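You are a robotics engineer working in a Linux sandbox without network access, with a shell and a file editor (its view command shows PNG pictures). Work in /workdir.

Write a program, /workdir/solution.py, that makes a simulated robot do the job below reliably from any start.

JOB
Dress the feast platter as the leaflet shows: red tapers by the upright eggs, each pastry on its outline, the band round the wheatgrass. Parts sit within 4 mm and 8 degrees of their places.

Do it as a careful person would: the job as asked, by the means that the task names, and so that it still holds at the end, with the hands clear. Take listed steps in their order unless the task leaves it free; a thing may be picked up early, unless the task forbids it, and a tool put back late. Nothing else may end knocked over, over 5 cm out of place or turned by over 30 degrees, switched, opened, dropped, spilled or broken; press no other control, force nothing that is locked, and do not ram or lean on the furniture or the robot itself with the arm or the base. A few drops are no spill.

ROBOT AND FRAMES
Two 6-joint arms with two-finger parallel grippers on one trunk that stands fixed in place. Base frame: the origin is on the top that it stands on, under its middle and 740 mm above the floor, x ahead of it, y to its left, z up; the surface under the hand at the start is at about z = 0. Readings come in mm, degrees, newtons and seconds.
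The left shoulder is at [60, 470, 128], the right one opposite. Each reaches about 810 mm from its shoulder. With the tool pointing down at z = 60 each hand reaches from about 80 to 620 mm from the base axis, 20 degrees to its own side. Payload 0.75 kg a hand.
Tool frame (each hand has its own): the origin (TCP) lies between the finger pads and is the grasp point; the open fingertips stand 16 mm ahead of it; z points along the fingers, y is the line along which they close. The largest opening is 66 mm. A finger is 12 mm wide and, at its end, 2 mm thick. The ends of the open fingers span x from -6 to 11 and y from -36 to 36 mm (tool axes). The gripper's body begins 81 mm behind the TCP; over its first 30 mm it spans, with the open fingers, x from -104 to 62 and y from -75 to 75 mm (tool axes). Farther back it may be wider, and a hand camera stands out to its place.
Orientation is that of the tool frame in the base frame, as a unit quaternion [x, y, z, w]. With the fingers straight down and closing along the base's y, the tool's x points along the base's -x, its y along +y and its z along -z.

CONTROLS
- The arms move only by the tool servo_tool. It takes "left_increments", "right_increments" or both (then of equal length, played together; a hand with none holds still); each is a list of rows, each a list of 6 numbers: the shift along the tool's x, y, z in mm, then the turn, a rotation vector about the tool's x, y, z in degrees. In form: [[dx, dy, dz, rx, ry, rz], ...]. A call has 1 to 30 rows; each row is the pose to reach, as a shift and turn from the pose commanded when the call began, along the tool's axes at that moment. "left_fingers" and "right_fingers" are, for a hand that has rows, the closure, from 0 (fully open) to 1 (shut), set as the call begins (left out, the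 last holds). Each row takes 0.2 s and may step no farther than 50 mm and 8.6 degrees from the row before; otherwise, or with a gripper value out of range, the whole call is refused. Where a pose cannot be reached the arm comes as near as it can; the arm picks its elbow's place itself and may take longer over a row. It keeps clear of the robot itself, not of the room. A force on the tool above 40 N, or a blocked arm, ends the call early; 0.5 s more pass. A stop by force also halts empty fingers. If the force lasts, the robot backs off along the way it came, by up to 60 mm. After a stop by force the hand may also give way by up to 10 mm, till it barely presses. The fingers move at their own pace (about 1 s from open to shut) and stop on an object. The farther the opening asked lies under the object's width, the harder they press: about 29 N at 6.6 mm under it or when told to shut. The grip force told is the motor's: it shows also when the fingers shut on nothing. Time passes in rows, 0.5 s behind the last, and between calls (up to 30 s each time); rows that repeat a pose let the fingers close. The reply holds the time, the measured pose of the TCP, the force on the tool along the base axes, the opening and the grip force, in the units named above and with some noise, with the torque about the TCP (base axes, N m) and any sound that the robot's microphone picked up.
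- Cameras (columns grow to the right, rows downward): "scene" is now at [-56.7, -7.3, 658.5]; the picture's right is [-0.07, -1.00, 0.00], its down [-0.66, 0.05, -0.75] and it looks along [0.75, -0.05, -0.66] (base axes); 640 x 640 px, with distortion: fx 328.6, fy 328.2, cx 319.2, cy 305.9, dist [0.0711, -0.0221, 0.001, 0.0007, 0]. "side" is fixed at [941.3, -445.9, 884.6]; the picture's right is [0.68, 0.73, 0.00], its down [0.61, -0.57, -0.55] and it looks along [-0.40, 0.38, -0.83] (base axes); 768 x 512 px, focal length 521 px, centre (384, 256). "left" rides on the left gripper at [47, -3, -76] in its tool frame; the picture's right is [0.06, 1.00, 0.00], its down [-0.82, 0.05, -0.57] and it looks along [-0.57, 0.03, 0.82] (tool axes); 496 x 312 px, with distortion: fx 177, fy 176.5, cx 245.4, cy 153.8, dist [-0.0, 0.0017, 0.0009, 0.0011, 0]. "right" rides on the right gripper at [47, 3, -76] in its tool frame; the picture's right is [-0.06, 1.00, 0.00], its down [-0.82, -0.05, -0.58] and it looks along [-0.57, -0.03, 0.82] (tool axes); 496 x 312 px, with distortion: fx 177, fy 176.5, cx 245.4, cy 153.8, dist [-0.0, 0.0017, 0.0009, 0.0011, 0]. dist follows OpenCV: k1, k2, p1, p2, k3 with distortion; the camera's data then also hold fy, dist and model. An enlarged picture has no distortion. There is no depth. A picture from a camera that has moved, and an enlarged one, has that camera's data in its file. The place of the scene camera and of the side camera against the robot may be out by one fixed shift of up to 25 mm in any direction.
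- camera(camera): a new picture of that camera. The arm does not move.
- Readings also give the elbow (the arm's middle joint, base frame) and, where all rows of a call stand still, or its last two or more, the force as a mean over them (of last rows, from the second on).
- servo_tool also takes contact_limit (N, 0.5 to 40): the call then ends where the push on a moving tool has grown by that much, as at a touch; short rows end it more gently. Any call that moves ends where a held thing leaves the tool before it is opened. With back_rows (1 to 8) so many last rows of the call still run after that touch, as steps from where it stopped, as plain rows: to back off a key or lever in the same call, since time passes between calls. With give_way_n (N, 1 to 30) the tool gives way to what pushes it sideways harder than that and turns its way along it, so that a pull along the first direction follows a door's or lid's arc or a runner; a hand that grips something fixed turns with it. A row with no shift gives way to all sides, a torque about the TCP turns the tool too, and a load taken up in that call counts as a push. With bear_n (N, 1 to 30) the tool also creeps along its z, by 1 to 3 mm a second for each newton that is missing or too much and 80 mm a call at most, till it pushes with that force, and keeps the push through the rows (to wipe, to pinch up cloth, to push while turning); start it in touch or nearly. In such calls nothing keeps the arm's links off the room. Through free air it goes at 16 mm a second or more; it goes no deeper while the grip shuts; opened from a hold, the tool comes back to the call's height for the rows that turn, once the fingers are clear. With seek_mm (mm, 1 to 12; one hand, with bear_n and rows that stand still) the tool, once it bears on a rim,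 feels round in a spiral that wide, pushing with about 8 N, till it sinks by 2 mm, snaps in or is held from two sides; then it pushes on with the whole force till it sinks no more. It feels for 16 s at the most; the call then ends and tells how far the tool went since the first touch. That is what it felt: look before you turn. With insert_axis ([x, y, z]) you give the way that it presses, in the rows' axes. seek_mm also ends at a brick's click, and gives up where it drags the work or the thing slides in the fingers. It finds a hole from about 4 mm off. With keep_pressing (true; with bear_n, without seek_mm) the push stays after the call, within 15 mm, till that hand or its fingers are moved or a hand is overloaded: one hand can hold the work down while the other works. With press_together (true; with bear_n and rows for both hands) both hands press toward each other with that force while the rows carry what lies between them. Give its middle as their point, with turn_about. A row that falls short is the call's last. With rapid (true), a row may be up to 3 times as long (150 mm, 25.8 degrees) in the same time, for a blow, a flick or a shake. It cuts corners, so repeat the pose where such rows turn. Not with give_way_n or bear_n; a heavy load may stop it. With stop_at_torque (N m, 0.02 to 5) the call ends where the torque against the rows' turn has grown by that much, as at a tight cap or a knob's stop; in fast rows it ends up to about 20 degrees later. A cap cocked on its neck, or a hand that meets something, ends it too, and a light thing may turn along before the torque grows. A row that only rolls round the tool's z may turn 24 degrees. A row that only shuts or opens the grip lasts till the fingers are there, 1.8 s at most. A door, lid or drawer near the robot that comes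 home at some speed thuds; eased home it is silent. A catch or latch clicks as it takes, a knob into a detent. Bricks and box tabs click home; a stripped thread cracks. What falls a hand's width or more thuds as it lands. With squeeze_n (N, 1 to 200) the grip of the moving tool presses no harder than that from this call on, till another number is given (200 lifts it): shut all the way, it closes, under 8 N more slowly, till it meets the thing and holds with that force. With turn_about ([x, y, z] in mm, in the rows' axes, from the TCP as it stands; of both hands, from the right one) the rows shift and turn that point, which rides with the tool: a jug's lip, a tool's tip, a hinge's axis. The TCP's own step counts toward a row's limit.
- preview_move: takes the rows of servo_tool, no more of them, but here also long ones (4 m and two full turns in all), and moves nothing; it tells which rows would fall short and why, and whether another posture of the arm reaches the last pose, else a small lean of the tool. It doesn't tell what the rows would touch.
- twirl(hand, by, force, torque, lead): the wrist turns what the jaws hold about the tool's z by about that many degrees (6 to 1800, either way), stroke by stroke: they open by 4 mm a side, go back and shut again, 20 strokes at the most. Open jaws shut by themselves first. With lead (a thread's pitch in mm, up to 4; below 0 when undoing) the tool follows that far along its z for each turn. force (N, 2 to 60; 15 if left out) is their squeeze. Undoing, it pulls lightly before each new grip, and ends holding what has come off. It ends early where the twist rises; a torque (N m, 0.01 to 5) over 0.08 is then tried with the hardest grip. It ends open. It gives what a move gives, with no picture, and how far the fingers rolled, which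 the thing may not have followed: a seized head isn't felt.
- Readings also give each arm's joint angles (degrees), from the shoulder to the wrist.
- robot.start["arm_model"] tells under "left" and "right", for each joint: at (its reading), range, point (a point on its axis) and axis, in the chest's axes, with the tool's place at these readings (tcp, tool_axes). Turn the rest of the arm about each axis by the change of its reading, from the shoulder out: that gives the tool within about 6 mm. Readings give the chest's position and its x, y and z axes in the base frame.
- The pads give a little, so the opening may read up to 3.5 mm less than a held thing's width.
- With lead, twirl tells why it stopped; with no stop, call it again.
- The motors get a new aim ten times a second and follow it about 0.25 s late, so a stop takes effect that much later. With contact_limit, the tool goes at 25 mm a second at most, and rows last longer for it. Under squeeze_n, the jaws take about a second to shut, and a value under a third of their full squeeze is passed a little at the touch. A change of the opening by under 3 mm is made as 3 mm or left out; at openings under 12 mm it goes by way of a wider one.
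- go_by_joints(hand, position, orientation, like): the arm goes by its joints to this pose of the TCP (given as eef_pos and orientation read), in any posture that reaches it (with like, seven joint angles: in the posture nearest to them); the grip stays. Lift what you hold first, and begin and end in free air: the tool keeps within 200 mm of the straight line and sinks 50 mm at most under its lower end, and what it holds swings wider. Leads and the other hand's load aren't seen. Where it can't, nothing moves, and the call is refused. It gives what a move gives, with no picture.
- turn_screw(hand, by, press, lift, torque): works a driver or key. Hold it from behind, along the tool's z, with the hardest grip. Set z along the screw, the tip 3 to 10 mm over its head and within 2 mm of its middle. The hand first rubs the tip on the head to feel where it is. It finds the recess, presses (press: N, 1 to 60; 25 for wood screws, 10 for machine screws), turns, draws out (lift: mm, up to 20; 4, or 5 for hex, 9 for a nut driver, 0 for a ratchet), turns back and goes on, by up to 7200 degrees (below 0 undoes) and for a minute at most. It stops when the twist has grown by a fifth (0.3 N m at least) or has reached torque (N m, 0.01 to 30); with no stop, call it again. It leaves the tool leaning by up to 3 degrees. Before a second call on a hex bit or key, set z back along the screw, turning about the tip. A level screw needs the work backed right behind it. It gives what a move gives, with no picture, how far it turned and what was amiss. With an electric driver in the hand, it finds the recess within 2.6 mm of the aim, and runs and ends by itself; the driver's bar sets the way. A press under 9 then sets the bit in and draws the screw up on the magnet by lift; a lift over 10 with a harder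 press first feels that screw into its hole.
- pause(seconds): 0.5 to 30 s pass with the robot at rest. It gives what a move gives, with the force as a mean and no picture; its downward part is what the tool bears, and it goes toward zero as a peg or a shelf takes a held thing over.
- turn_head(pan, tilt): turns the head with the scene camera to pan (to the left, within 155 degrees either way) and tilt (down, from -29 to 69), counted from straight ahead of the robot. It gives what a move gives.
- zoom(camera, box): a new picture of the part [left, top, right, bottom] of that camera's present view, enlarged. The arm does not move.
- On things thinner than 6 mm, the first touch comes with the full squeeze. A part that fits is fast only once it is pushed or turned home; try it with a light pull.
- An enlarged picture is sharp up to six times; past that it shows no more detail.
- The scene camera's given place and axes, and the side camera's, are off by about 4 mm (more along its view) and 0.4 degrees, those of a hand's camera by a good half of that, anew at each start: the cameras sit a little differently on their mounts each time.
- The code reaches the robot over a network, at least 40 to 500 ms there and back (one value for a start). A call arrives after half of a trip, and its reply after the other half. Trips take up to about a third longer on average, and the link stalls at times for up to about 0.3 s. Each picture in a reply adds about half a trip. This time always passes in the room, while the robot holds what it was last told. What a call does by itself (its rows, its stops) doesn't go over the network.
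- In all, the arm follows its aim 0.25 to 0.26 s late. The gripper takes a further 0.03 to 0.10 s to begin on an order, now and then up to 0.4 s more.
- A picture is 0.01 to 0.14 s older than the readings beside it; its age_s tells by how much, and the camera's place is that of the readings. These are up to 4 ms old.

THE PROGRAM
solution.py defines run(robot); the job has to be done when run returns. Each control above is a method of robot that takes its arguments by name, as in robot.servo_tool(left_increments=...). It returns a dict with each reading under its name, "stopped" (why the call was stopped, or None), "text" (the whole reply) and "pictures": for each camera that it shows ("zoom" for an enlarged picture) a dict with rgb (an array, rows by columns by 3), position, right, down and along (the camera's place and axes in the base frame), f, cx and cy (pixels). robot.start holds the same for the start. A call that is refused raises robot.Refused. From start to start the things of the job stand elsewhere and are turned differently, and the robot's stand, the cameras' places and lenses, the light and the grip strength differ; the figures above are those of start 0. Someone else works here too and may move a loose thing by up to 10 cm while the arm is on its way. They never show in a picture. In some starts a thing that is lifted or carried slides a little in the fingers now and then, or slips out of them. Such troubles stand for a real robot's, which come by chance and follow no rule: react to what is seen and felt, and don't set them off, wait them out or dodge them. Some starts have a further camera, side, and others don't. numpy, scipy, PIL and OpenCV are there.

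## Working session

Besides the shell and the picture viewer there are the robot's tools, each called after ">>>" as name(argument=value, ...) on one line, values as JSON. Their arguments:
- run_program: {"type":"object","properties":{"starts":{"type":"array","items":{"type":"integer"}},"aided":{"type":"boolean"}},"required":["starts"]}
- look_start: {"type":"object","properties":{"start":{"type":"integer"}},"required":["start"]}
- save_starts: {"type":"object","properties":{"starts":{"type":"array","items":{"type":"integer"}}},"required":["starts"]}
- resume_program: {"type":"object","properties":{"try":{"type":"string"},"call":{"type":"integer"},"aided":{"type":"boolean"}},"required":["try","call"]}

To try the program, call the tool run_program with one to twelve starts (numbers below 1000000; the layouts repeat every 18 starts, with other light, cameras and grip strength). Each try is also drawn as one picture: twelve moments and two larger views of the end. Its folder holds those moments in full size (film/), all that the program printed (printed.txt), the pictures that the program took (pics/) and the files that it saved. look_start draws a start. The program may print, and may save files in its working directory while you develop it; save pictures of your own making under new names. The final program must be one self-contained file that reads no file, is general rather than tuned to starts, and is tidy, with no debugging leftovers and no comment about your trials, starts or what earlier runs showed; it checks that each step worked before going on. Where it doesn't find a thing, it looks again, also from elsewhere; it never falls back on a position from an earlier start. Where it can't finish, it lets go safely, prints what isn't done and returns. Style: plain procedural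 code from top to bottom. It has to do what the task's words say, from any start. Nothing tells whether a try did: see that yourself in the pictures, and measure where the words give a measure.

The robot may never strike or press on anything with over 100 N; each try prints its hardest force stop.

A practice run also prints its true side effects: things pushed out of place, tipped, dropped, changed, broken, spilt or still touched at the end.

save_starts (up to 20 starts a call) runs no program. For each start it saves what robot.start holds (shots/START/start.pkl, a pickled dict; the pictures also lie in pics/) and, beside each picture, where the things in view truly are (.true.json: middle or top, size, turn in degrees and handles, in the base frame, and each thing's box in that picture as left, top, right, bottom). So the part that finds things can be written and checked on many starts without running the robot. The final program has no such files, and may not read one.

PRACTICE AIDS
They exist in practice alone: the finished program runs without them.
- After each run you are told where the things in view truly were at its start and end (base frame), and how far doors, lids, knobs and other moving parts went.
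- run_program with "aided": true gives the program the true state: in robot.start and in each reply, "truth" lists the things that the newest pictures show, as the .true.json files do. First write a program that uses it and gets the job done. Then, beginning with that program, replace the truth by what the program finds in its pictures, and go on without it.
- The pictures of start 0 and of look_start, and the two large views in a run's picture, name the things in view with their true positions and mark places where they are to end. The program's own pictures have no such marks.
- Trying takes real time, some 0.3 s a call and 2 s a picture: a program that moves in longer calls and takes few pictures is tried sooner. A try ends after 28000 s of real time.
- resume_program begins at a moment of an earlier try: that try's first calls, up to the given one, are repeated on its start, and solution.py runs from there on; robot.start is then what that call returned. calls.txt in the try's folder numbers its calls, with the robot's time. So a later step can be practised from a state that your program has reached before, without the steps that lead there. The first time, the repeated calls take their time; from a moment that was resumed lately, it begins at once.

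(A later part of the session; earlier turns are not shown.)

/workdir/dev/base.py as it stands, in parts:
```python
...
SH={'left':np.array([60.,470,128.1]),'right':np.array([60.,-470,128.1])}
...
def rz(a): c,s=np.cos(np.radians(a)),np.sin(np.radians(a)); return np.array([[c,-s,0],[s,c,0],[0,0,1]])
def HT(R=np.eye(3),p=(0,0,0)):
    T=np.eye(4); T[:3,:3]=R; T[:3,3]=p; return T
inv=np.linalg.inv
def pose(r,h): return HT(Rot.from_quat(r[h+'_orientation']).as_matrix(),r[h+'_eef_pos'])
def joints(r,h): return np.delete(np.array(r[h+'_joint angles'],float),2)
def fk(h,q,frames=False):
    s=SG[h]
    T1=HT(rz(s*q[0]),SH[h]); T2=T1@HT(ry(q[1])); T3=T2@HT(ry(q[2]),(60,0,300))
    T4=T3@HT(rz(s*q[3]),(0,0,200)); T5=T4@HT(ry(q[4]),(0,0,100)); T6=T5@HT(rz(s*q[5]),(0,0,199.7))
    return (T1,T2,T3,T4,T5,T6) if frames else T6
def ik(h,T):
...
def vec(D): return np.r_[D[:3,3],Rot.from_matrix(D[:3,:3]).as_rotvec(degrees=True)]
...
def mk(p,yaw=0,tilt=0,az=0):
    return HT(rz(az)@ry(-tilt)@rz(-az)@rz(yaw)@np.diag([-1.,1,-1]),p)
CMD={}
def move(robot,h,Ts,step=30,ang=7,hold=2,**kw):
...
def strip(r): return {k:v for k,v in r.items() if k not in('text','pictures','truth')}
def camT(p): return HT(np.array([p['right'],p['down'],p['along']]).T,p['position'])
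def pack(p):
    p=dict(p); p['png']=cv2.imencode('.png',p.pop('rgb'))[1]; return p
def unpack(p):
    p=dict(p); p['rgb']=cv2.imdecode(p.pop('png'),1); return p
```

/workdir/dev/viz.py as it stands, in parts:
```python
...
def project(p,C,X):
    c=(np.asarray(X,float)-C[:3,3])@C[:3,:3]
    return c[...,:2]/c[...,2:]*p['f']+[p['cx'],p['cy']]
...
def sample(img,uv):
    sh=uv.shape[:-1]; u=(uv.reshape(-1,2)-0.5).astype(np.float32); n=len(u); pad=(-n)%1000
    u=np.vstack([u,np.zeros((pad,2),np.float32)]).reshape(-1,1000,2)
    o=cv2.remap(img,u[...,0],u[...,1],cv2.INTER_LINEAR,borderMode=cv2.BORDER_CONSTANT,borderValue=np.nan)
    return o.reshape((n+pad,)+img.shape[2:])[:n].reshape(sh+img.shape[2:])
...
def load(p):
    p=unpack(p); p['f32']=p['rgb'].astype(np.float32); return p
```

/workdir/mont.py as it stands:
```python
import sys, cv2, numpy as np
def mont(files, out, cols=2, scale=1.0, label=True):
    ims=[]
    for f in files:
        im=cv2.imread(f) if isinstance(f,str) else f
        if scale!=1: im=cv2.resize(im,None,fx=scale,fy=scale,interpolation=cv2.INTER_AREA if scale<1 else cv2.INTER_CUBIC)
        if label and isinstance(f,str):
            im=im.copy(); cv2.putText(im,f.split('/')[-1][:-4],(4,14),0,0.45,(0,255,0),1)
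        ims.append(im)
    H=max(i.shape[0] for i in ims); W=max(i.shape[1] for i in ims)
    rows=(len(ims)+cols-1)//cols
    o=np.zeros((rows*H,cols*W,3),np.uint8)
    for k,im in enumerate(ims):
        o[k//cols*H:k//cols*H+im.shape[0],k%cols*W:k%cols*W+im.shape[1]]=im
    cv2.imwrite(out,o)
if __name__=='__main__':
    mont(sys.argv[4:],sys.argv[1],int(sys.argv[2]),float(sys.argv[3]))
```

View /workdir/pics/a.png

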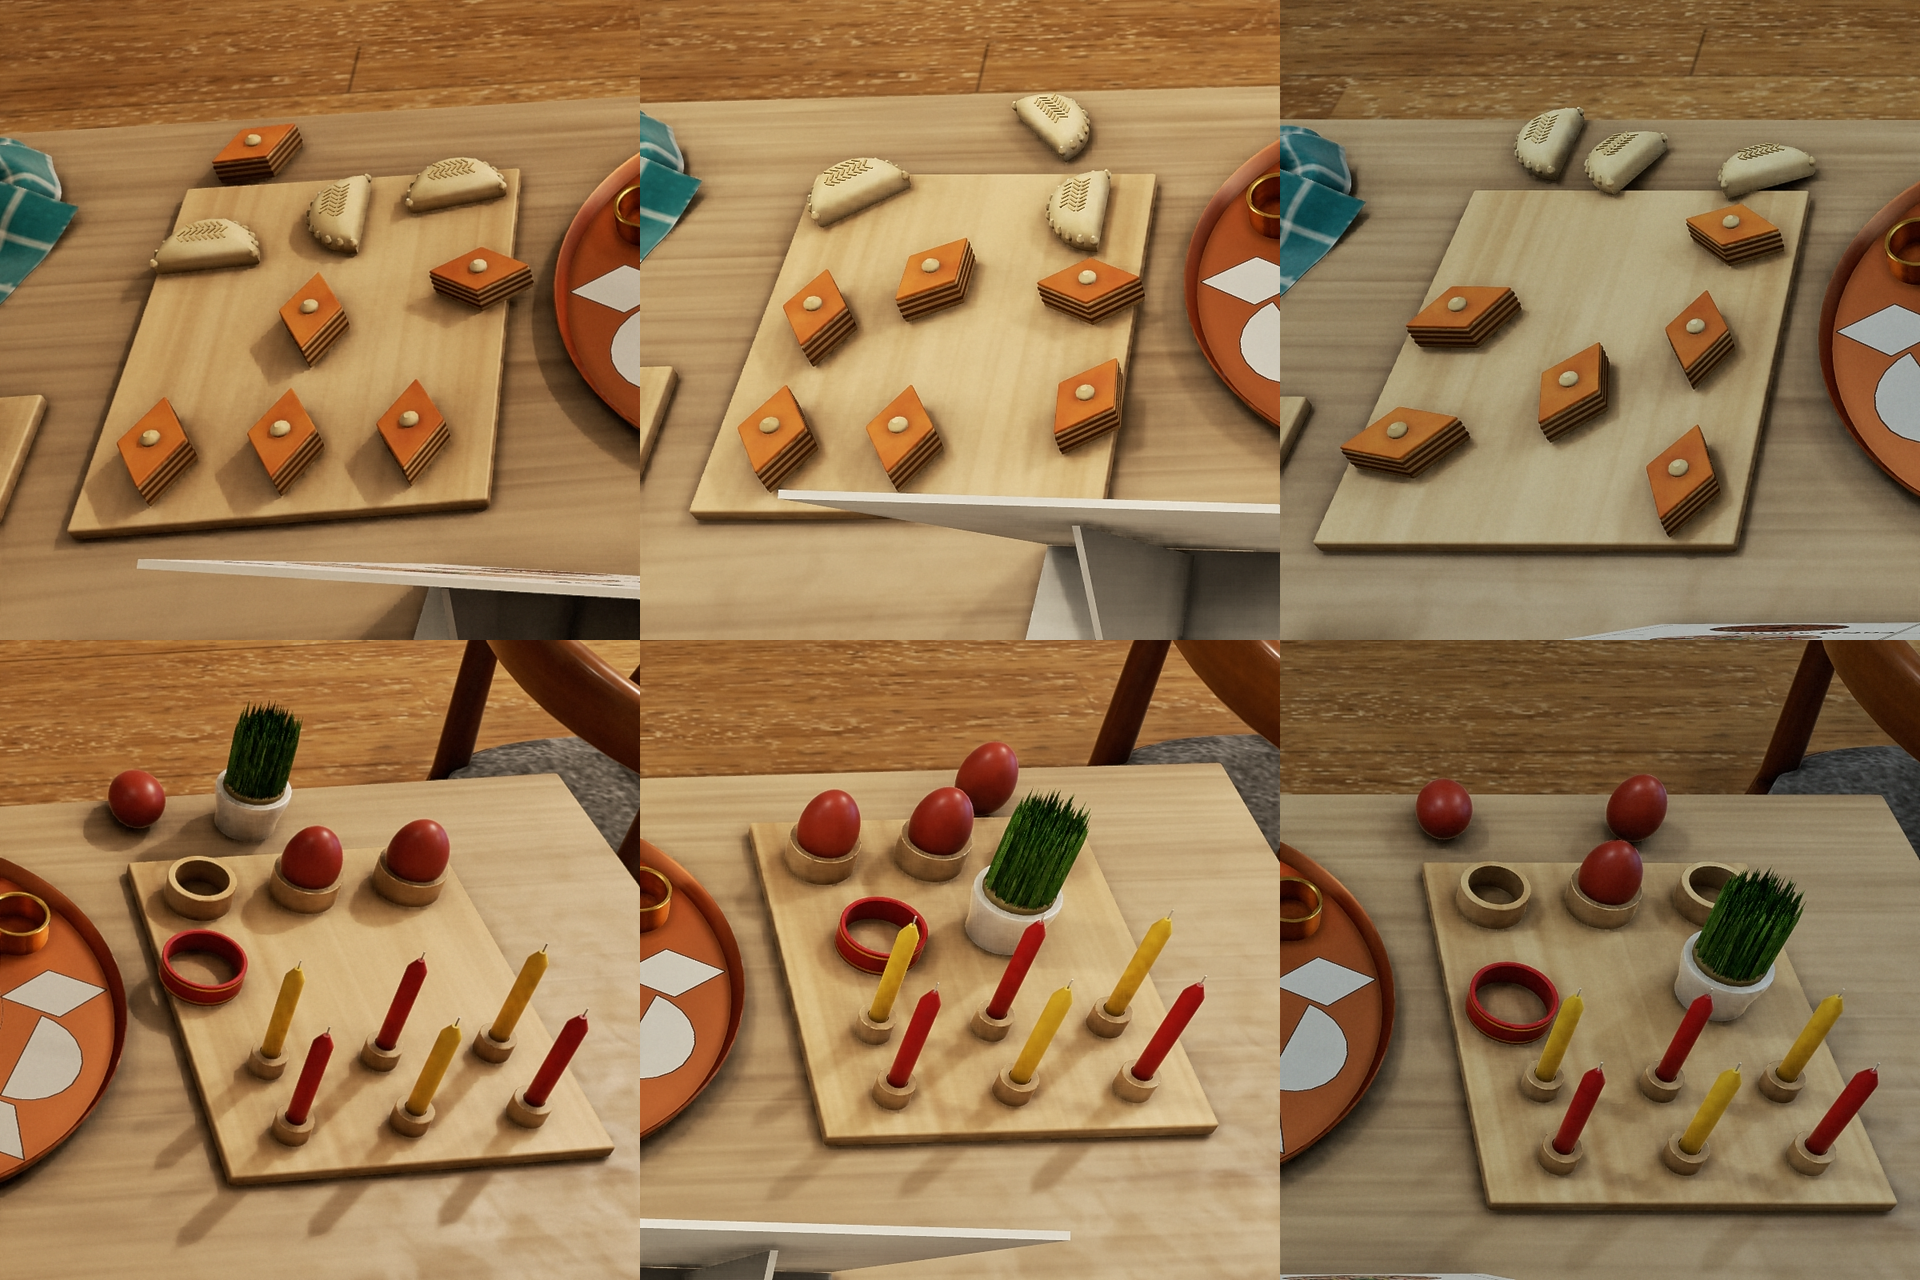

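```bash
cd /workdir && cat > dev/expA.py <<'E'
def run(robot):
    r=robot.start
    out={'start':strip(r),'startpics':{k:pack(v) for k,v in r['pictures'].items()},'log':[],'fixed':[]}
    for h in SH: CMD[h]=pose(r,h)
    def both(Q,n=1,hold=2,tag=''):
        rows={}
        for h in SH:
            q0=ik(h,CMD[h]); P=[fk(h,q0+(Q[h]-q0)*min(k,n)/n) for k in range(1,n+hold+1)]
            rows[h+'_increments']=[list(map(float,vec(inv(CMD[h])@p))) for p in P]; CMD[h]=P[-1]
        r=robot.servo_tool(**rows); out['log'].append((tag,{h:Q[h].copy() for h in SH},strip(r)))
        if r['stopped']: print(r['stopped'])
    def wait(s,Q,tag):
        r=robot.pause(seconds=s); out['log'].append((tag,{h:Q[h].copy() for h in SH},strip(r)))
    Q0={'right':ik('right',mk([480,-200,190],40)),'left':ik('left',mk([590,180,150],-30,25,-30))}
    both(Q0,14,2,'go')
    for s in (0.5,1,2,5,10): wait(s,Q0,'wait')
    seq=list(np.arange(1,13)*.2)+list(2.4-np.arange(1,25)*.2)+list(-2.4+np.arange(1,13)*.2)
    for d in seq: both({h:Q0[h]+d for h in SH},1,2,'stair')
    for n in (2,5,15):
        for d in (5,0,-3,0):
            Q={h:Q0[h]+d*np.array([1,-.5,.5,.7,.7,.7]) for h in SH}; both(Q,n,1,'fast%d'%n); wait(.5,Q,'wait'); wait(2,Q,'wait')
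    move(robot,'left',mk([260,520,260]))
    def proj(p,X):
        c=inv(camT(p))@np.r_[X,1]; return np.array([c[0]/c[2]*p['f']+p['cx'],c[1]/c[2]*p['f']+p['cy']])
    for yaw,fing in [(-50,0),(-20,0),(10,0),(40,0),(70,0),(100,0),(130,0),(160,0),(130,1),(100,1),(70,1),(40,1),(10,1)]:
        rr=move(robot,'right',mk([470,-110,130],yaw),hold=5,right_fingers=fing)
        for cam in ('scene','side'):
            p=r['pictures'][cam]; X=np.array([470,-110,190.])
            u=proj(p,X); w=125*p['f']/np.linalg.norm(X-p['position'])*1.05; hh=w*p['rgb'].shape[0]/p['rgb'].shape[1]
            if cam=='side': w*=1.5; hh*=1.5
            b=[max(0,u[0]-w),max(0,u[1]-hh),min(p['rgb'].shape[1],u[0]+w),min(p['rgb'].shape[0],u[1]+hh)]
            out['fixed'].append((cam,strip(rr),pack(robot.zoom(camera=cam,box=[int(v) for v in b])['pictures']['zoom'])))
    pickle.dump(out,open('data.pkl','wb'))
E
cat dev/base.py dev/expA.py > solution.py
```

```text
(no output)
```

>>> run_program(starts=[2,7], aided=true)

```text
start 2: the program ran to its end; ended at 230 s after 130 calls; force stops 0; side effects: none; picture: runs/004_start2/film.png
truly, at the start (base frame, mm): copper feast platter middle [520.0, -40.0, 13.0], turned 90.0 degrees; wheatgrass pot middle [693.0, -345.0, 49.0], turned -51.0 degrees; red band middle [522.0, -264.0, 19.0], turned -67.0 degrees; red taper middle [385.0, -435.0, 55.0], turned 90.0 degrees; red taper middle [385.0, -285.0, 55.0], turned 90.0 degrees; red taper middle [438.0, -360.0, 55.0], turned 90.0 degrees; yellow taper middle [385.0, -360.0, 55.0], turned 90.0 degrees; yellow taper middle [438.0, -435.0, 55.0], turned 90.0 degrees; yellow taper middle [438.0, -285.0, 55.0], turned 90.0 degrees; feast egg middle [600.0, -438.0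, 39.0], turned 90.0 degrees; feast egg middle [600.0, -360.0, 39.0], turned 90.0 degrees; feast egg middle [709.0, -260.0, 19.0], turned 87.0 degrees; saffron pakhlava middle [400.0, 205.0, 24.0], turned 180.0 degrees; saffron pakhlava middle [400.0, 280.0, 24.0], turned 180.0 degrees; saffron pakhlava middle [400.0, 355.0, 24.0], turned 180.0 degrees; saffron pakhlava middle [523.0, 175.0, 24.0], turned -90.0 degrees
truly, at the end (base frame, mm): copper feast platter middle [520.0, -40.0, 13.0], turned 90.0 degrees; wheatgrass pot middle [693.0, -345.0, 49.0], turned -51.0 degrees; red band middle [522.0, -264.0, 19.0], turned -67.0 degrees; red taper middle [385.0, -435.0, 55.0], turned 90.0 degrees; red taper middle [385.0, -285.0, 55.0], turned 90.0 degrees; red taper middle [438.0, -360.0, 55.0], turned 90.0 degrees; yellow taper middle [385.0, -360.0, 55.0], turned 90.0 degrees; yellow taper middle [438.0, -435.0, 55.0], turned 90.0 degrees; yellow taper middle [438.0, -285.0, 55.0], turned 90.0 degrees; feast egg middle [600.0, -438.0, 39.0], turned 90.0 degrees; feast egg middle [600.0, -360.0, 39.0], turned 90.0 degrees; feast egg middle [709.0, -260.0, 19.0], turned 87.0 degrees; saffron pakhlava middle [400.0, 205.0, 24.0], turned 180.0 degrees; saffron pakhlava middle [400.0, 280.0, 24.0], turned 180.0 degrees; saffron pakhlava middle [400.0, 355.0, 24.0], turned 180.0 degrees; saffron pakhlava middle [523.0, 175.0, 24.0], turned -90.0 degrees

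start 7: the program ran to its end; ended at 218 s after 130 calls; force stops 0; side effects: none; picture: runs/004_start7/film.png
truly, at the start (base frame, mm): copper feast platter middle [475.0, 15.0, 13.0], turned 93.0 degrees; wheatgrass pot middle [465.0, -365.0, 59.0], turned 90.0 degrees; red band middle [451.0, -227.0, 19.0], turned -61.0 degrees; red taper middle [335.0, -385.0, 55.0], turned 90.0 degrees; red taper middle [335.0, -235.0, 55.0], turned 90.0 degrees; red taper middle [388.0, -310.0, 55.0], turned 90.0 degrees; yellow taper middle [335.0, -310.0, 55.0], turned 90.0 degrees; yellow taper middle [388.0, -385.0, 55.0], turned 90.0 degrees; yellow taper middle [388.0, -235.0, 55.0], turned 90.0 degrees; feast egg middle [636.0, -354.0, 27.0], turned -178.0 degrees; feast egg middle [550.0, -310.0, 40.0], turned 90.0 degrees; feast egg middle [645.0, -211.0, 19.0], turned 53.0 degrees; saffron pakhlava middle [341.0, 243.0, 24.0], turned -7.0 degrees; saffron pakhlava middle [405.0, 323.0, 24.0], turned 162.0 degrees; saffron pakhlava middle [367.0, 413.0, 24.0], turned -70.0 degrees; saffron pakhlava middle [447.0, 255.0, 24.0], turned 180.0 degrees
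truly, at the end (base frame, mm): copper feast platter middle [475.0, 15.0, 13.0], turned 93.0 degrees; wheatgrass pot middle [465.0, -365.0, 59.0], turned 90.0 degrees; red band middle [451.0, -227.0, 19.0], turned -61.0 degrees; red taper middle [335.0, -385.0, 55.0], turned 90.0 degrees; red taper middle [335.0, -235.0, 55.0], turned 90.0 degrees; red taper middle [388.0, -310.0, 55.0], turned 90.0 degrees; yellow taper middle [335.0, -310.0, 55.0], turned 90.0 degrees; yellow taper middle [388.0, -385.0, 55.0], turned 90.0 degrees; yellow taper middle [388.0, -235.0, 55.0], turned 90.0 degrees; feast egg middle [636.0, -354.0, 27.0], turned -178.0 degrees; feast egg middle [550.0, -310.0, 40.0], turned 90.0 degrees; feast egg middle [645.0, -211.0, 19.0], turned 53.0 degrees; saffron pakhlava middle [341.0, 243.0, 24.0], turned -7.0 degrees; saffron pakhlava middle [405.0, 323.0, 24.0], turned 162.0 degrees; saffron pakhlava middle [367.0, 413.0, 24.0], turned -70.0 degrees; saffron pakhlava middle [447.0, 255.0, 24.0], turned 180.0 degrees
```

```bash
cd /workdir && cat > dev/plot.py <<'E'
import numpy as np, cv2
COL=[(0,0,220),(0,160,0),(220,0,0),(0,160,220),(200,0,200),(160,160,0),(0,0,0),(120,120,120)]
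def plot(series,title='',size=(420,300),ylim=None,line=True):
    im=np.full((size[1],size[0],3),255,np.uint8)
    xs=np.concatenate([np.asarray(s[0],float) for s in series]); ys=np.concatenate([np.asarray(s[1],float) for s in series])
    x0,x1=np.nanmin(xs),np.nanmax(xs); y0,y1=ylim or (np.nanmin(ys),np.nanmax(ys)); x1+=1e-9; y1+=1e-9
    f=lambda x,y:(int(45+(x-x0)/(x1-x0)*(size[0]-55)),int(size[1]-20-(y-y0)/(y1-y0)*(size[1]-40)))
    for y in np.linspace(y0,y1,5): cv2.line(im,f(x0,y),f(x1,y),(225,225,225)); cv2.putText(im,'%.3g'%y,(0,f(x0,y)[1]+4),0,.38,(0,0,0))
    for x in np.linspace(x0,x1,5): cv2.line(im,f(x,y0),f(x,y1),(225,225,225)); cv2.putText(im,'%.3g'%x,(f(x,y0)[0]-14,size[1]-4),0,.38,(0,0,0))
    for k,s in enumerate(series):
        P=[f(x,y) for x,y in zip(s[0],s[1]) if np.isfinite(y)]
        for p in P: cv2.circle(im,p,1 if line else 2,COL[k%8],-1)
        if line:
            for a,b in zip(P,P[1:]): cv2.line(im,a,b,COL[k%8])
    cv2.putText(im,title,(50,13),0,.45,(0,0,0)); return im
E
cat > /tmp/a.py <<'E'
import sys; sys.path[:0]=['/workdir/dev','/workdir']
from viz import *
from plot import plot
from mont import mont
np.set_printoptions(precision=2,suppress=True,linewidth=190)
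D={s:pickle.load(open(f'/workdir/runs/004_start{s}/data.pkl','rb')) for s in (2,7)}
ims=[]
for j in range(6):
    S=[]
    for s in D:
        for h in SH:
            L=[l for l in D[s]['log'] if l[0]=='stair']; Q0=D[s]['log'][0][1][h]
            S.append(([l[1][h][j]-Q0[j] for l in L],[ik(h,pose(l[2],h))[j]-l[1][h][j] for l in L]))
    ims.append(plot(S,'q%d: q-cmd vs cmd'%(j+1),(520,340)))
mont(ims,'/workdir/pics/a.png',3)
h='right'
for l in D[2]['log']:
    if l[0]!='stair' and (l[0] in('go','fast2','fast15') or l[2]['time']<40 or l[0]=='wait'): print(l[0],l[2]['time'],ik(h,pose(l[2],h))-l[1][h])
print({k:v for k,v in D[2]['fixed'][0][2].items() if k!='png'})
print({k:v for k,v in D[2]['startpics']['right'].items() if k!='png'})
E
python3 /tmp/a.py | awk 'NR<=19 || NR>=31'
```

```text
go 4.0 [-0.08 -0.64  0.86  0.5  -0.1   0.2 ]
wait 5.3 [-0.08 -0.64  0.86  0.5  -0.1   0.2 ]
wait 7.1 [-0.08 -0.64  0.86  0.5  -0.1   0.2 ]
wait 9.9 [-0.08 -0.64  0.86  0.5  -0.1   0.2 ]
wait 15.7 [-0.08 -0.64  0.86  0.5  -0.1   0.2 ]
wait 26.5 [-0.08 -0.6   0.8   0.5  -0.07  0.2 ]
fast2 96.1 [-0.26  0.73  0.47  0.14 -0.64 -0.21]
wait 97.4 [-0.27  0.71  0.51  0.25 -0.69 -0.21]
wait 100.2 [-0.27  0.71  0.51  0.25 -0.69 -0.21]
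fast2 101.6 [ 0.03 -0.83  1.42  0.64 -0.39  0.21]
wait 102.9 [ 0.03 -0.81  1.31  0.61 -0.41  0.21]
wait 105.8 [ 0.03 -0.81  1.31  0.61 -0.41  0.21]
fast2 107.2 [-0.23 -0.94  1.68  0.85 -0.4   0.24]
wait 108.5 [-0.23 -0.94  1.68  0.85 -0.4   0.24]
wait 111.3 [-0.23 -0.94  1.68  0.85 -0.4   0.24]
fast2 112.7 [-0.1   0.17  1.57  0.35 -1.24 -0.32]
wait 114.0 [-0.1   0.17  1.57  0.35 -1.24 -0.32]
wait 116.8 [-0.1   0.17  1.57  0.35 -1.24 -0.32]
wait 120.2 [-0.25  0.54  0.6   0.32 -0.39 -0.32]
wait 154.9 [-0.05 -0.95  1.53  0.41 -0.32 -0.15]
wait 157.7 [-0.05 -0.95  1.53  0.41 -0.32 -0.15]
fast15 161.7 [-0.24 -0.45  0.88  0.74 -0.07 -0.04]
wait 163.0 [-0.24 -0.45  0.88  0.74 -0.07 -0.04]
wait 165.8 [-0.24 -0.45  0.88  0.74 -0.07 -0.04]
fast15 169.8 [-0.38  0.81  0.85  0.32 -0.21 -0.12]
wait 171.2 [-0.38  0.81  0.85  0.32 -0.21 -0.12]
wait 174.0 [-0.38  0.81  0.85  0.32 -0.21 -0.12]
{'position': array([-64.1,  -8.3, 647.3]), 'right': array([-0.09, -1.  ,  0.  ]), 'down': array([-0.74,  0.06, -0.67]), 'along': array([ 0.67, -0.06, -0.74]), 'f': 1742.0, 'cx': 185.5, 'cy': 562.7, 'age_s': 0.11}
{'position': array([292.2, -97.3, 315.9]), 'right': array([ 0.05,  1.  , -0.01]), 'down': array([ 0.82, -0.04,  0.57]), 'along': array([ 0.57, -0.04, -0.82]), 'f': 177.0, 'cx': 245.4, 'cy': 153.8, 'fy': 176.5, 'dist': array([-0.,  0.,  0.,  0.,  0.]), 'model': 'radial', 'age_s': 0.095}
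```

View /workdir/pics/a.png

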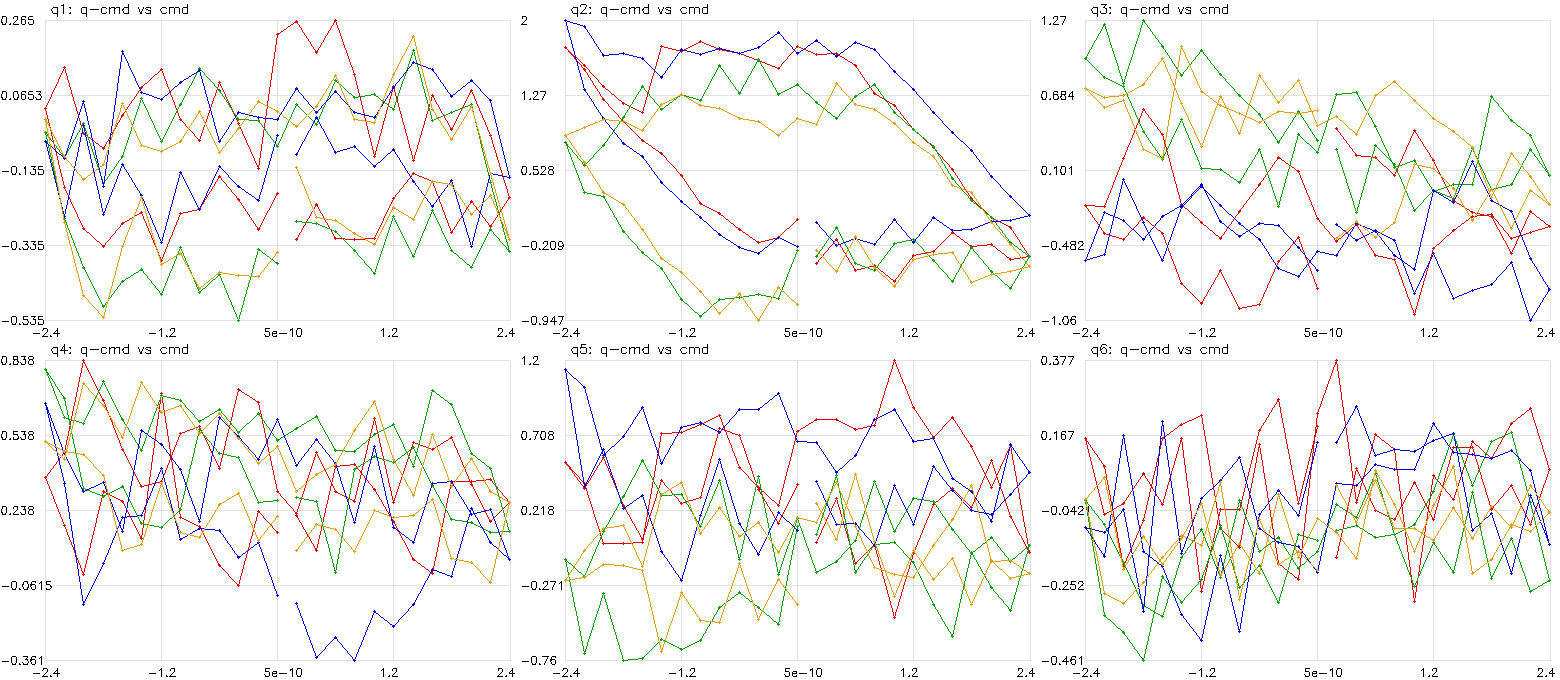

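```bash
cd /workdir && cat > /tmp/a.py <<'E'
import sys; sys.path[:0]=['/workdir/dev','/workdir']
from viz import *
np.set_printoptions(precision=2,suppress=True,linewidth=190)
D={s:pickle.load(open(f'/workdir/runs/004_start{s}/data.pkl','rb')) for s in (2,7)}
h='right'
L=[l for l in D[2]['log'] if l[0]=='stair']
Q=np.array([ik(h,pose(l[2],h)) for l in L]); 
for k in range(1,30): print(k,'%.1f'%(L[k][1][h][0]-L[k-1][1][h][0]),Q[k]-Q[k-1],'  ',joints(L[k][2],h)-joints(L[k-1][2],h),'  ',pose(L[k][2],h)[:3,3]-fk(h,L[k][1][h])[:3,3], L[k][2]['right_contact_force'])
print(repr(D[2]['fixed'][0][2]['right'].tolist()))
E
python3 /tmp/a.py; sed -n 8,10p runs/004_start2/calls.txt | cut -c1-900
```

```text
1 0.2 [ 0.19  0.49 -0.3   0.18  0.58  0.22]    [ 0.2  0.4 -0.1  0.2  0.6  0.2]    [ 0.07 -1.7   1.53] [-11.7, -7.7, -4.8]
2 0.2 [ 0.18 -0.16  0.73 -0.08 -0.43  0.17]    [ 0.1  0.   0.5  0.1 -0.4  0.2]    [ 0.94 -2.51  1.86] [-6.0, -3.6, -1.2]
3 0.2 [0.15 0.13 0.05 0.61 0.38 0.21]    [0.2 0.2 0.  0.5 0.4 0.2]    [ 0.22 -1.81  3.28] [-6.7, -3.3, -2.3]
4 0.2 [ 0.14  0.47 -0.16  0.25  0.22  0.05]    [0.1 0.3 0.1 0.2 0.1 0.1]    [ 1.52 -1.38  2.77] [-6.2, -5.5, -2.5]
5 0.2 [0.35 0.24 0.35 0.18 0.07 0.32]    [0.4 0.3 0.3 0.2 0.1 0.3]    [ 0.84 -0.33  1.64] [-6.0, -3.6, -1.7]
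6 0.2 [ 0.09 -0.01  0.14  0.26 -0.08  0.11]    [0.1 0.  0.1 0.3 0.  0.1]    [ 2.08 -0.35  3.7 ] [2.6, 1.9, 3.7]
7 0.2 [ 0.32 -0.01  0.59  0.05 -0.01  0.43]    [0.3 0.  0.5 0.  0.1 0.4]    [ 1.23 -0.26  3.43] [-1.5, -1.1, 1.1]
8 0.2 [ 0.09  0.54 -0.12  0.06  0.75 -0.04]    [0.1 0.5 0.  0.1 0.6 0. ]    [ 1.5  -1.74  2.24] [-6.9, -5.4, -1.3]
9 0.2 [ 0.15 -0.03  0.24  0.19 -0.03  0.31]    [0.1 0.  0.1 0.2 0.  0.2]    [ 2.18 -1.8   3.93] [2.3, 1.5, 3.7]
10 0.2 [0.3  0.03 0.47 0.16 0.05 0.05]    [0.3 0.  0.6 0.2 0.  0.1]    [ 1.38 -1.44  4.  ] [0.1, 0.2, 2.7]
11 0.2 [ 0.14  0.52 -0.    0.2   0.62  0.23]    [0.2 0.5 0.  0.2 0.6 0.2]    [ 1.19 -2.15  2.45] [-6.2, -4.4, -1.2]
12 -0.2 [-0.02 -0.07  0.11  0.05 -0.3   0.02]    [ 0.   0.   0.   0.  -0.2  0. ]    [-0.72 -0.54 -0.2 ] [3.5, 1.8, 2.1]
13 -0.2 [ 0.01  0.04 -0.08 -0.14 -0.04 -0.  ]    [ 0.   0.   0.  -0.2  0.   0. ]    [-2.52  0.6  -2.77] [0.9, 1.1, 0.2]
14 -0.2 [-0.22 -0.03 -0.02 -0.   -0.31 -0.23]    [-0.2  0.  -0.1  0.  -0.3 -0.2]    [-2.9   0.96 -5.16] [-5.0, -3.4, -3.7]
15 -0.2 [-0.22  0.02 -0.88 -0.14 -0.04 -0.32]    [-0.2  0.  -0.9 -0.2  0.  -0.3]    [-1.37  2.04 -3.67] [-2.2, -2.7, -1.8]
16 -0.2 [-0.01  0.11 -0.2  -0.51 -0.01 -0.06]    [-0.1  0.   0.  -0.4 -0.2 -0.1]    [-2.02  2.25 -6.3 ] [-0.6, -0.7, -2.2]
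17 -0.2 [-0.36 -0.03 -0.25 -0.03 -0.18 -0.36]    [-0.4  0.1 -0.3  0.  -0.1 -0.4]    [-1.36  1.77 -7.56] [1.5, 0.4, -2.5]
18 -0.2 [-0.16 -0.04  0.04 -0.24 -0.41 -0.29]    [-0.1  0.   0.  -0.3 -0.4 -0.2]    [ -1.38   2.02 -10.23] [4.3, 3.7, -1.4]
19 -0.2 [-0.21  0.08 -0.26 -0.27  0.13 -0.23]    [-0.2  0.  -0.2 -0.2  0.  -0.3]    [ -1.78   1.39 -12.32] [-0.7, 0.6, -4.1]
20 -0.2 [-0.16 -0.32  0.12 -0.19 -0.58 -0.03]    [-0.2 -0.3  0.  -0.2 -0.4  0. ]    [ -1.76   1.89 -13.04] [6.0, 4.3, -2.1]
21 -0.2 [-0.32 -0.42  0.06 -0.06 -0.34 -0.32]    [-0.2 -0.3  0.  -0.2 -0.4 -0.3]    [ -1.83   1.2  -12.57] [-0.2, 0.2, -3.4]
22 -0.2 [-0.15 -0.04 -0.21 -0.25 -0.27 -0.17]    [-0.2 -0.1 -0.2 -0.2 -0.3 -0.1]    [ -1.57   1.74 -13.93] [3.1, 2.8, -2.1]
23 -0.2 [-0.31 -0.03 -0.65 -0.25  0.15 -0.33]    [-0.3  0.  -0.7 -0.2  0.3 -0.4]    [ -0.6   1.  -13.1] [3.7, 2.0, -2.5]
24 -0.2 [-0.13 -0.29 -0.06 -0.09 -0.57 -0.25]    [-0.1 -0.3  0.  -0.1 -0.6 -0.2]    [ -0.41   2.28 -13.09] [7.3, 5.0, -0.4]
25 -0.2 [-0.2   0.14 -0.76 -0.28  0.44 -0.11]    [-0.3  0.  -0.6 -0.3  0.2 -0.1]    [ -0.4    1.98 -13.21] [2.2, 1.6, -3.6]
26 -0.2 [-0.12 -0.53  0.24 -0.11 -0.74 -0.24]    [-0.1 -0.4  0.   0.  -0.5 -0.2]    [ -0.66   3.01 -12.64] [8.4, 5.5, 0.2]
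27 -0.2 [-0.14  0.08 -0.46 -0.25  0.31 -0.06]    [-0.1  0.  -0.2 -0.3  0.1 -0.1]    [ -1.41   2.96 -13.8 ] [3.2, 2.4, -2.2]
28 -0.2 [-0.3  -0.55 -0.1  -0.12 -0.5  -0.42]    [-0.3 -0.5 -0.3  0.  -0.3 -0.4]    [ -0.74   2.73 -11.27] [9.3, 5.8, 0.9]
29 -0.2 [-0.3  -0.14 -0.19 -0.18  0.01 -0.07]    [-0.3 -0.2  0.  -0.3 -0.1 -0.1]    [ -0.84   1.72 -11.96] [5.5, 3.9, -0.9]
[-0.0861, -0.9963, 0.0]
8 29.3 s servo_tool
9 30.8 s servo_tool
10 32.2 s servo_tool
```

```bash
cd /workdir && cat > /tmp/a.py <<'E'
import sys; sys.path[:0]=['/workdir/dev','/workdir']
from viz import *
from mont import mont
d=pickle.load(open(f'/workdir/runs/004_start2/data.pkl','rb'))
ims=[cv2.LUT(unpack(p)['rgb'][...,::-1],(255*(np.arange(256)/255)**0.55).astype(np.uint8)) for c,r,p in d['fixed'] if c=='scene']
mont([ims[i] for i in (0,2,3,5,6,7)],'/workdir/pics/a.png',3,0.9)
E
python3 /tmp/a.py
```

```text
(no output)
```

View /workdir/pics/a.png

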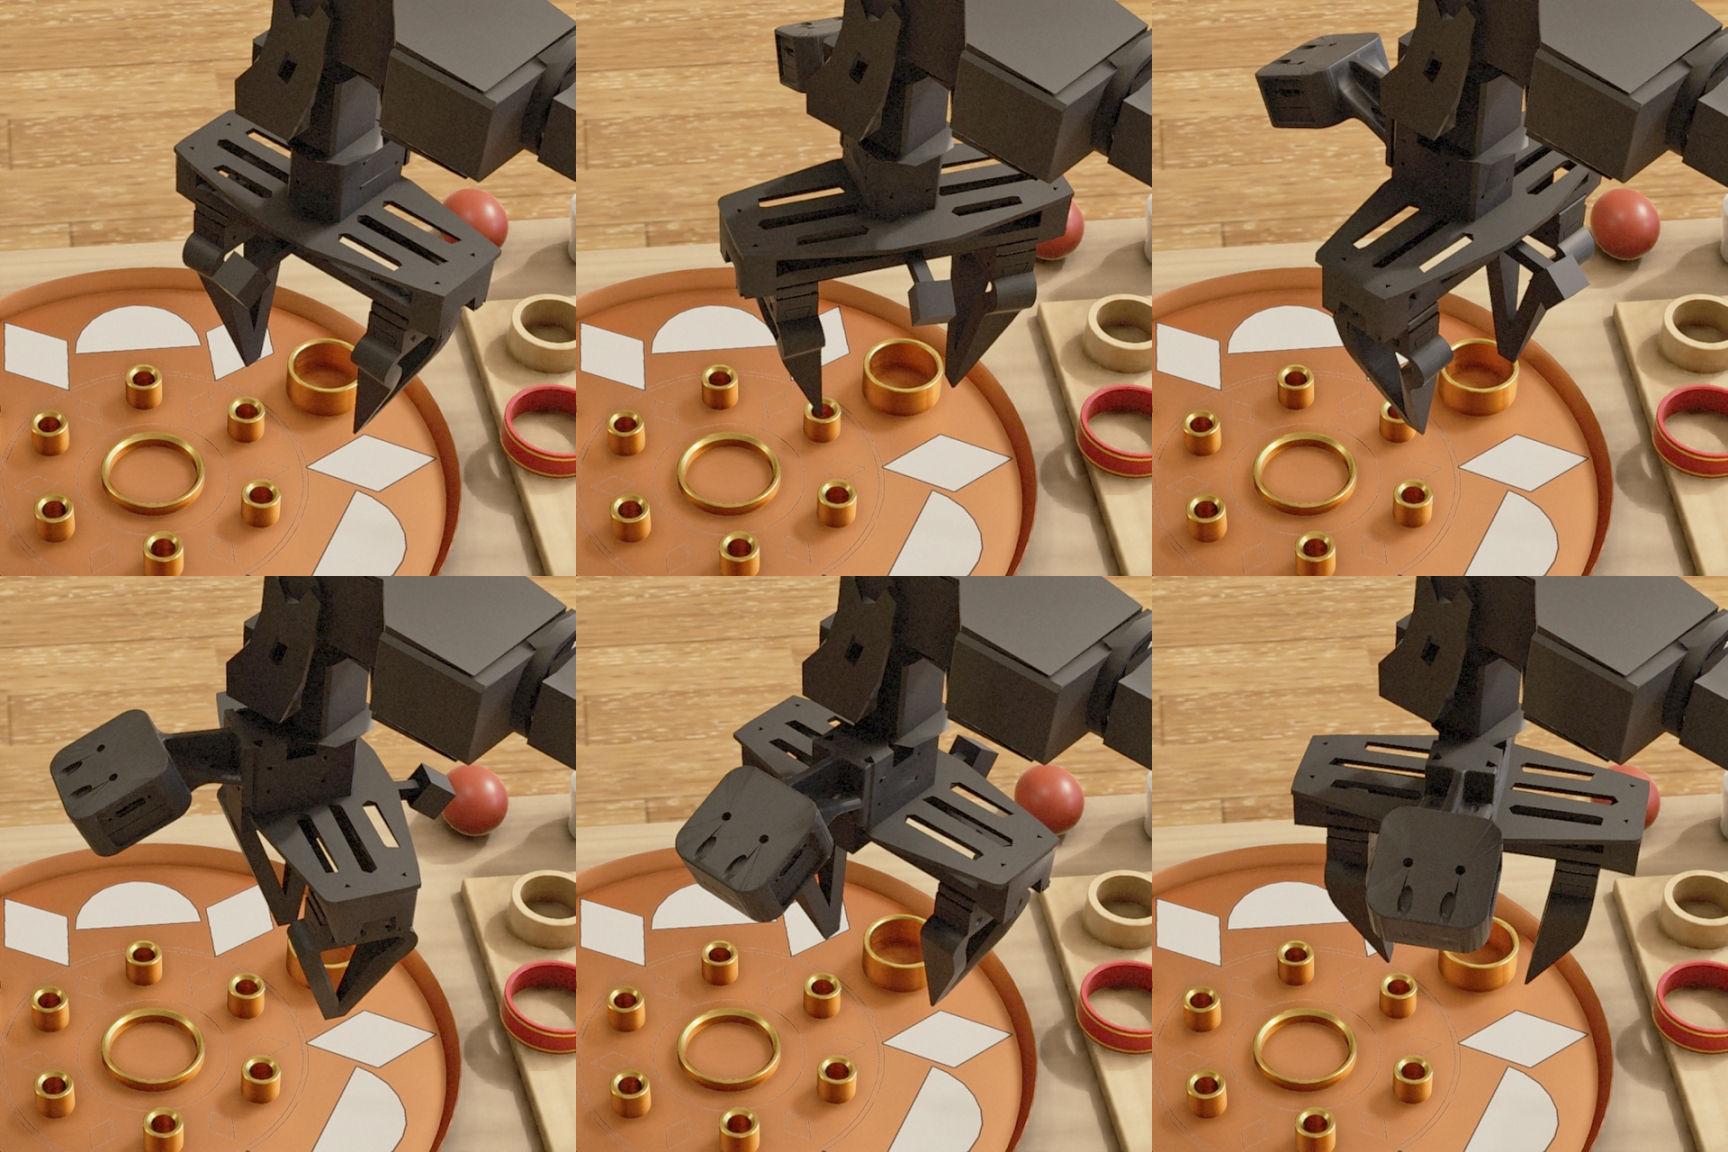

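```bash
cd /workdir && cat /tmp/f.py; ls /tmp/*.pkl /tmp/*.py
```

```text
import sys; sys.path[:0]=['dev','.']
from errfit import *
import viz
res=pickle.load(open('/tmp/pnp2.pkl','rb'))
m=np.array([87.57,160.43,22.14,107.38,37.88,39.62]); X,N,I=outlines(m,2.0); X=X*122/124
def edges2(p,C,X,N,mode):
    u,n,ok=find_edges(p,C,X,N,2)
    s=np.arange(-3,3.01,0.5); v=np.nan_to_num(sample(p['f32'],u[:,None]+n[:,None]*s[:,None]))
    ins=v[:,:2].mean(1); out=v[:,-2:].mean(1)
    if mode==0: return u,n,ok&(out[:,2]<0.55*ins[:,2])&(out[:,0]>60)
    D=ins-out; mm=(ins+out)/2; d=mm-D*(np.sum(mm*D,1)/(np.sum(D*D,1)+100))[:,None]
    q=np.linalg.norm(d,axis=1)/(np.linalg.norm(mm,axis=1)+1); d/=np.linalg.norm(d,axis=1)[:,None]+1e-6
    dip=np.einsum('nsc,nc->ns',mm[:,None]-v,d); top=dip.max(1); w=np.maximum(dip-0.4*top[:,None],0)
    c=(w*s).sum(1)/(w.sum(1)+1e-6)
    return u+n*c[:,None],n,ok&(q>0.15)&(top>5)&(out[:,0]>60)
for S,yaw in ((2,0),(3,0),(7,3)):
    d=pickle.load(open(f'runs/003_start{S}/data.pkl','rb'))
    F=HT(rz(yaw),np.r_[d['truth'][0]['centre'][:2],4])
    if S==3: F[:2,3]=580,-59
    for h in SH:
      pics=[load(d['shots'][l['i']]['pic']) for l in res[S,h]]
      for mode in (0,1):
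        L=[]; B=[]; R=[]
        for l,p in zip(res[S,h],pics):
            C=inv(F)@l['C']; b=np.zeros(2)
            for rep in range(2):
              u,n,ok=edges2(p,C,X,N,mode)
              if ok.sum()<100: break
              for it in range(3):
                f=lambda v:np.sum((project(p,C@unvec(v[:6]),X[ok]+N[ok]*(b[0]+v[6]))-u[ok])*n[ok],1)+b[1]+v[7]
                r=f(np.zeros(8)); J=np.array([(f(e*1e-4)-r)/1e-4 for e in np.eye(8)]).T
                w=1/(1+(r/0.5)**2)**2/.09; H=J.T@(J*w[:,None])+np.diag([0]*6+[10,10]); dv=-np.linalg.solve(H,J.T@(w*r)+np.r_[np.zeros(6),b*10])
                C=C@unvec(dv[:6]); b+=dv[6:]
            else:
              L.append(dict(l,C=F@C,H=inv(inv(H)[:6,:6]))); B.append(b); R.append(1.48*np.median(np.abs(r)))
        if (S,h)==(3,'left'): L=[l for l in L if l['i']>25]
        print('mode',mode,len(L),'bias',np.median(B,0),'rms',np.round(np.median(R),2))
        fitm(h,L,['tool'],F[:3,3],False,S)
        fitm(h,L,['tool','base'],F[:3,3],mode==0,S)
        if mode==0: res[S,h,0]=L
pickle.dump(res,open('/tmp/pnp3.pkl','wb'))
/tmp/a.py
/tmp/b.py
/tmp/c.py
/tmp/cams.pkl
/tmp/d.py
/tmp/e.py
/tmp/f.py
/tmp/g.py
/tmp/h.py
/tmp/pnp.pkl
/tmp/pnp2.pkl
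/tmp/pnp3.pkl
/tmp/views.pkl
```

```bash
cd /workdir && cat > /tmp/a.py <<'E'
import sys; sys.path[:0]=['/workdir/dev','/workdir']
from viz import *
from mont import mont
res=pickle.load(open('/tmp/pnp3.pkl','rb'))
V=[]
for S,yaw in ((2,0),(7,3)):
    d=pickle.load(open(f'runs/003_start{S}/data.pkl','rb'))
    F=HT(rz(yaw),np.r_[d['truth'][0]['centre'][:2],4])
    for h in SH:
        for l in res[S,h,0][::2]:
            p=load(d['shots'][l['i']]['pic']); g=cv2.GaussianBlur(p['f32'],(0,0),0.5)
            G=np.sqrt((cv2.Sobel(g,-1,1,0)**2+cv2.Sobel(g,-1,0,1)**2).sum(2))/(g.sum(2)+60)
            G[cv2.erode(g.max(2),np.ones((5,5)))<45]=np.nan
            V.append((p,inv(F)@l['C'],G)); del p['f32'],p['rgb']
def tomo(centres,R,Z):
    acc=np.zeros((len(Z),len(R))); cnt=acc*0
    a=np.radians(np.arange(0,360,15 if R.max()<100 else 5))
    for p,C,G in V:
        for c in centres:
            if np.linalg.norm(C[:3,3]-np.r_[c,0])>330: continue
            X=np.stack(np.broadcast_arrays(c[0]+R[None,:,None]*np.cos(a),c[1]+R[None,:,None]*np.sin(a),Z[:,None,None]),-1)
            v=sample(G,project(p,C,X)); ok=np.isfinite(v)&((X-C[:3,3])@C[:3,2]>30)
            acc+=np.where(ok,np.minimum(v,.8),0).sum(2); cnt+=ok.sum(2)
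    return acc/cnt
pol=lambda r,a:r*np.array([np.cos(np.radians(a)),np.sin(np.radians(a))])
ims=[]
for name,cs,R,Z in [('socket',[pol(65,a) for a in range(0,360,60)],np.arange(2,16,.25),np.arange(-4,26,.25)),('egg',[pol(122,a) for a in (60,180,300)],np.arange(14,28,.25),np.arange(-4,26,.25)),('centre',[np.zeros(2)],np.arange(20,34,.25),np.arange(-4,26,.25)),('rim',[np.zeros(2)],np.arange(152,174,.25),np.arange(-4,26,.25))]:
    T=tomo(cs,R,Z); T=(T-T.min())/(T.max()-T.min()); im=cv2.applyColorMap((cv2.resize(T[::-1],None,fx=6,fy=6,interpolation=cv2.INTER_CUBIC).clip(0,1)*255).astype(np.uint8),cv2.COLORMAP_TURBO)
    for r in R[::8]: cv2.putText(im,'%d'%r,(int((r-R[0])*24),im.shape[0]-4),0,.4,(255,255,255)); cv2.line(im,(int((r-R[0])*24+3),im.shape[0]-25),(int((r-R[0])*24+3),im.shape[0]-15),(255,255,255))
    for z in Z[::8]: cv2.putText(im,'%d'%z,(0,int((Z[-1]-z)*24+7)),0,.4,(255,255,255))
    ims.append(im)
    mx=(T==cv2.dilate(T,np.ones((7,7))))&(T>.5)
    print(name,[(R[j].item(),Z[i].item(),round(T[i,j].item(),2)) for i,j in zip(*np.nonzero(mx))])
cv2.imwrite('pics/a.png',np.hstack(ims))
E
time python3 /tmp/a.py
```

```text
socket [(9.5, -0.25, 0.8), (7.0, 11.5, 0.95), (6.5, 15.0, 1.0), (2.0, 21.5, 0.83)]
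egg [(21.5, -2.25, 0.71), (17.75, 3.25, 0.6), (17.5, 5.75, 0.6), (23.25, 7.5, 0.58), (19.75, 17.0, 0.99), (19.5, 18.5, 1.0)]
centre [(26.25, 1.5, 1.0)]
rim [(160.75, -0.25, 0.96), (167.0, 11.75, 1.0)]
real	0m9.754s
user	0m8.744s
sys	0m1.675s
```

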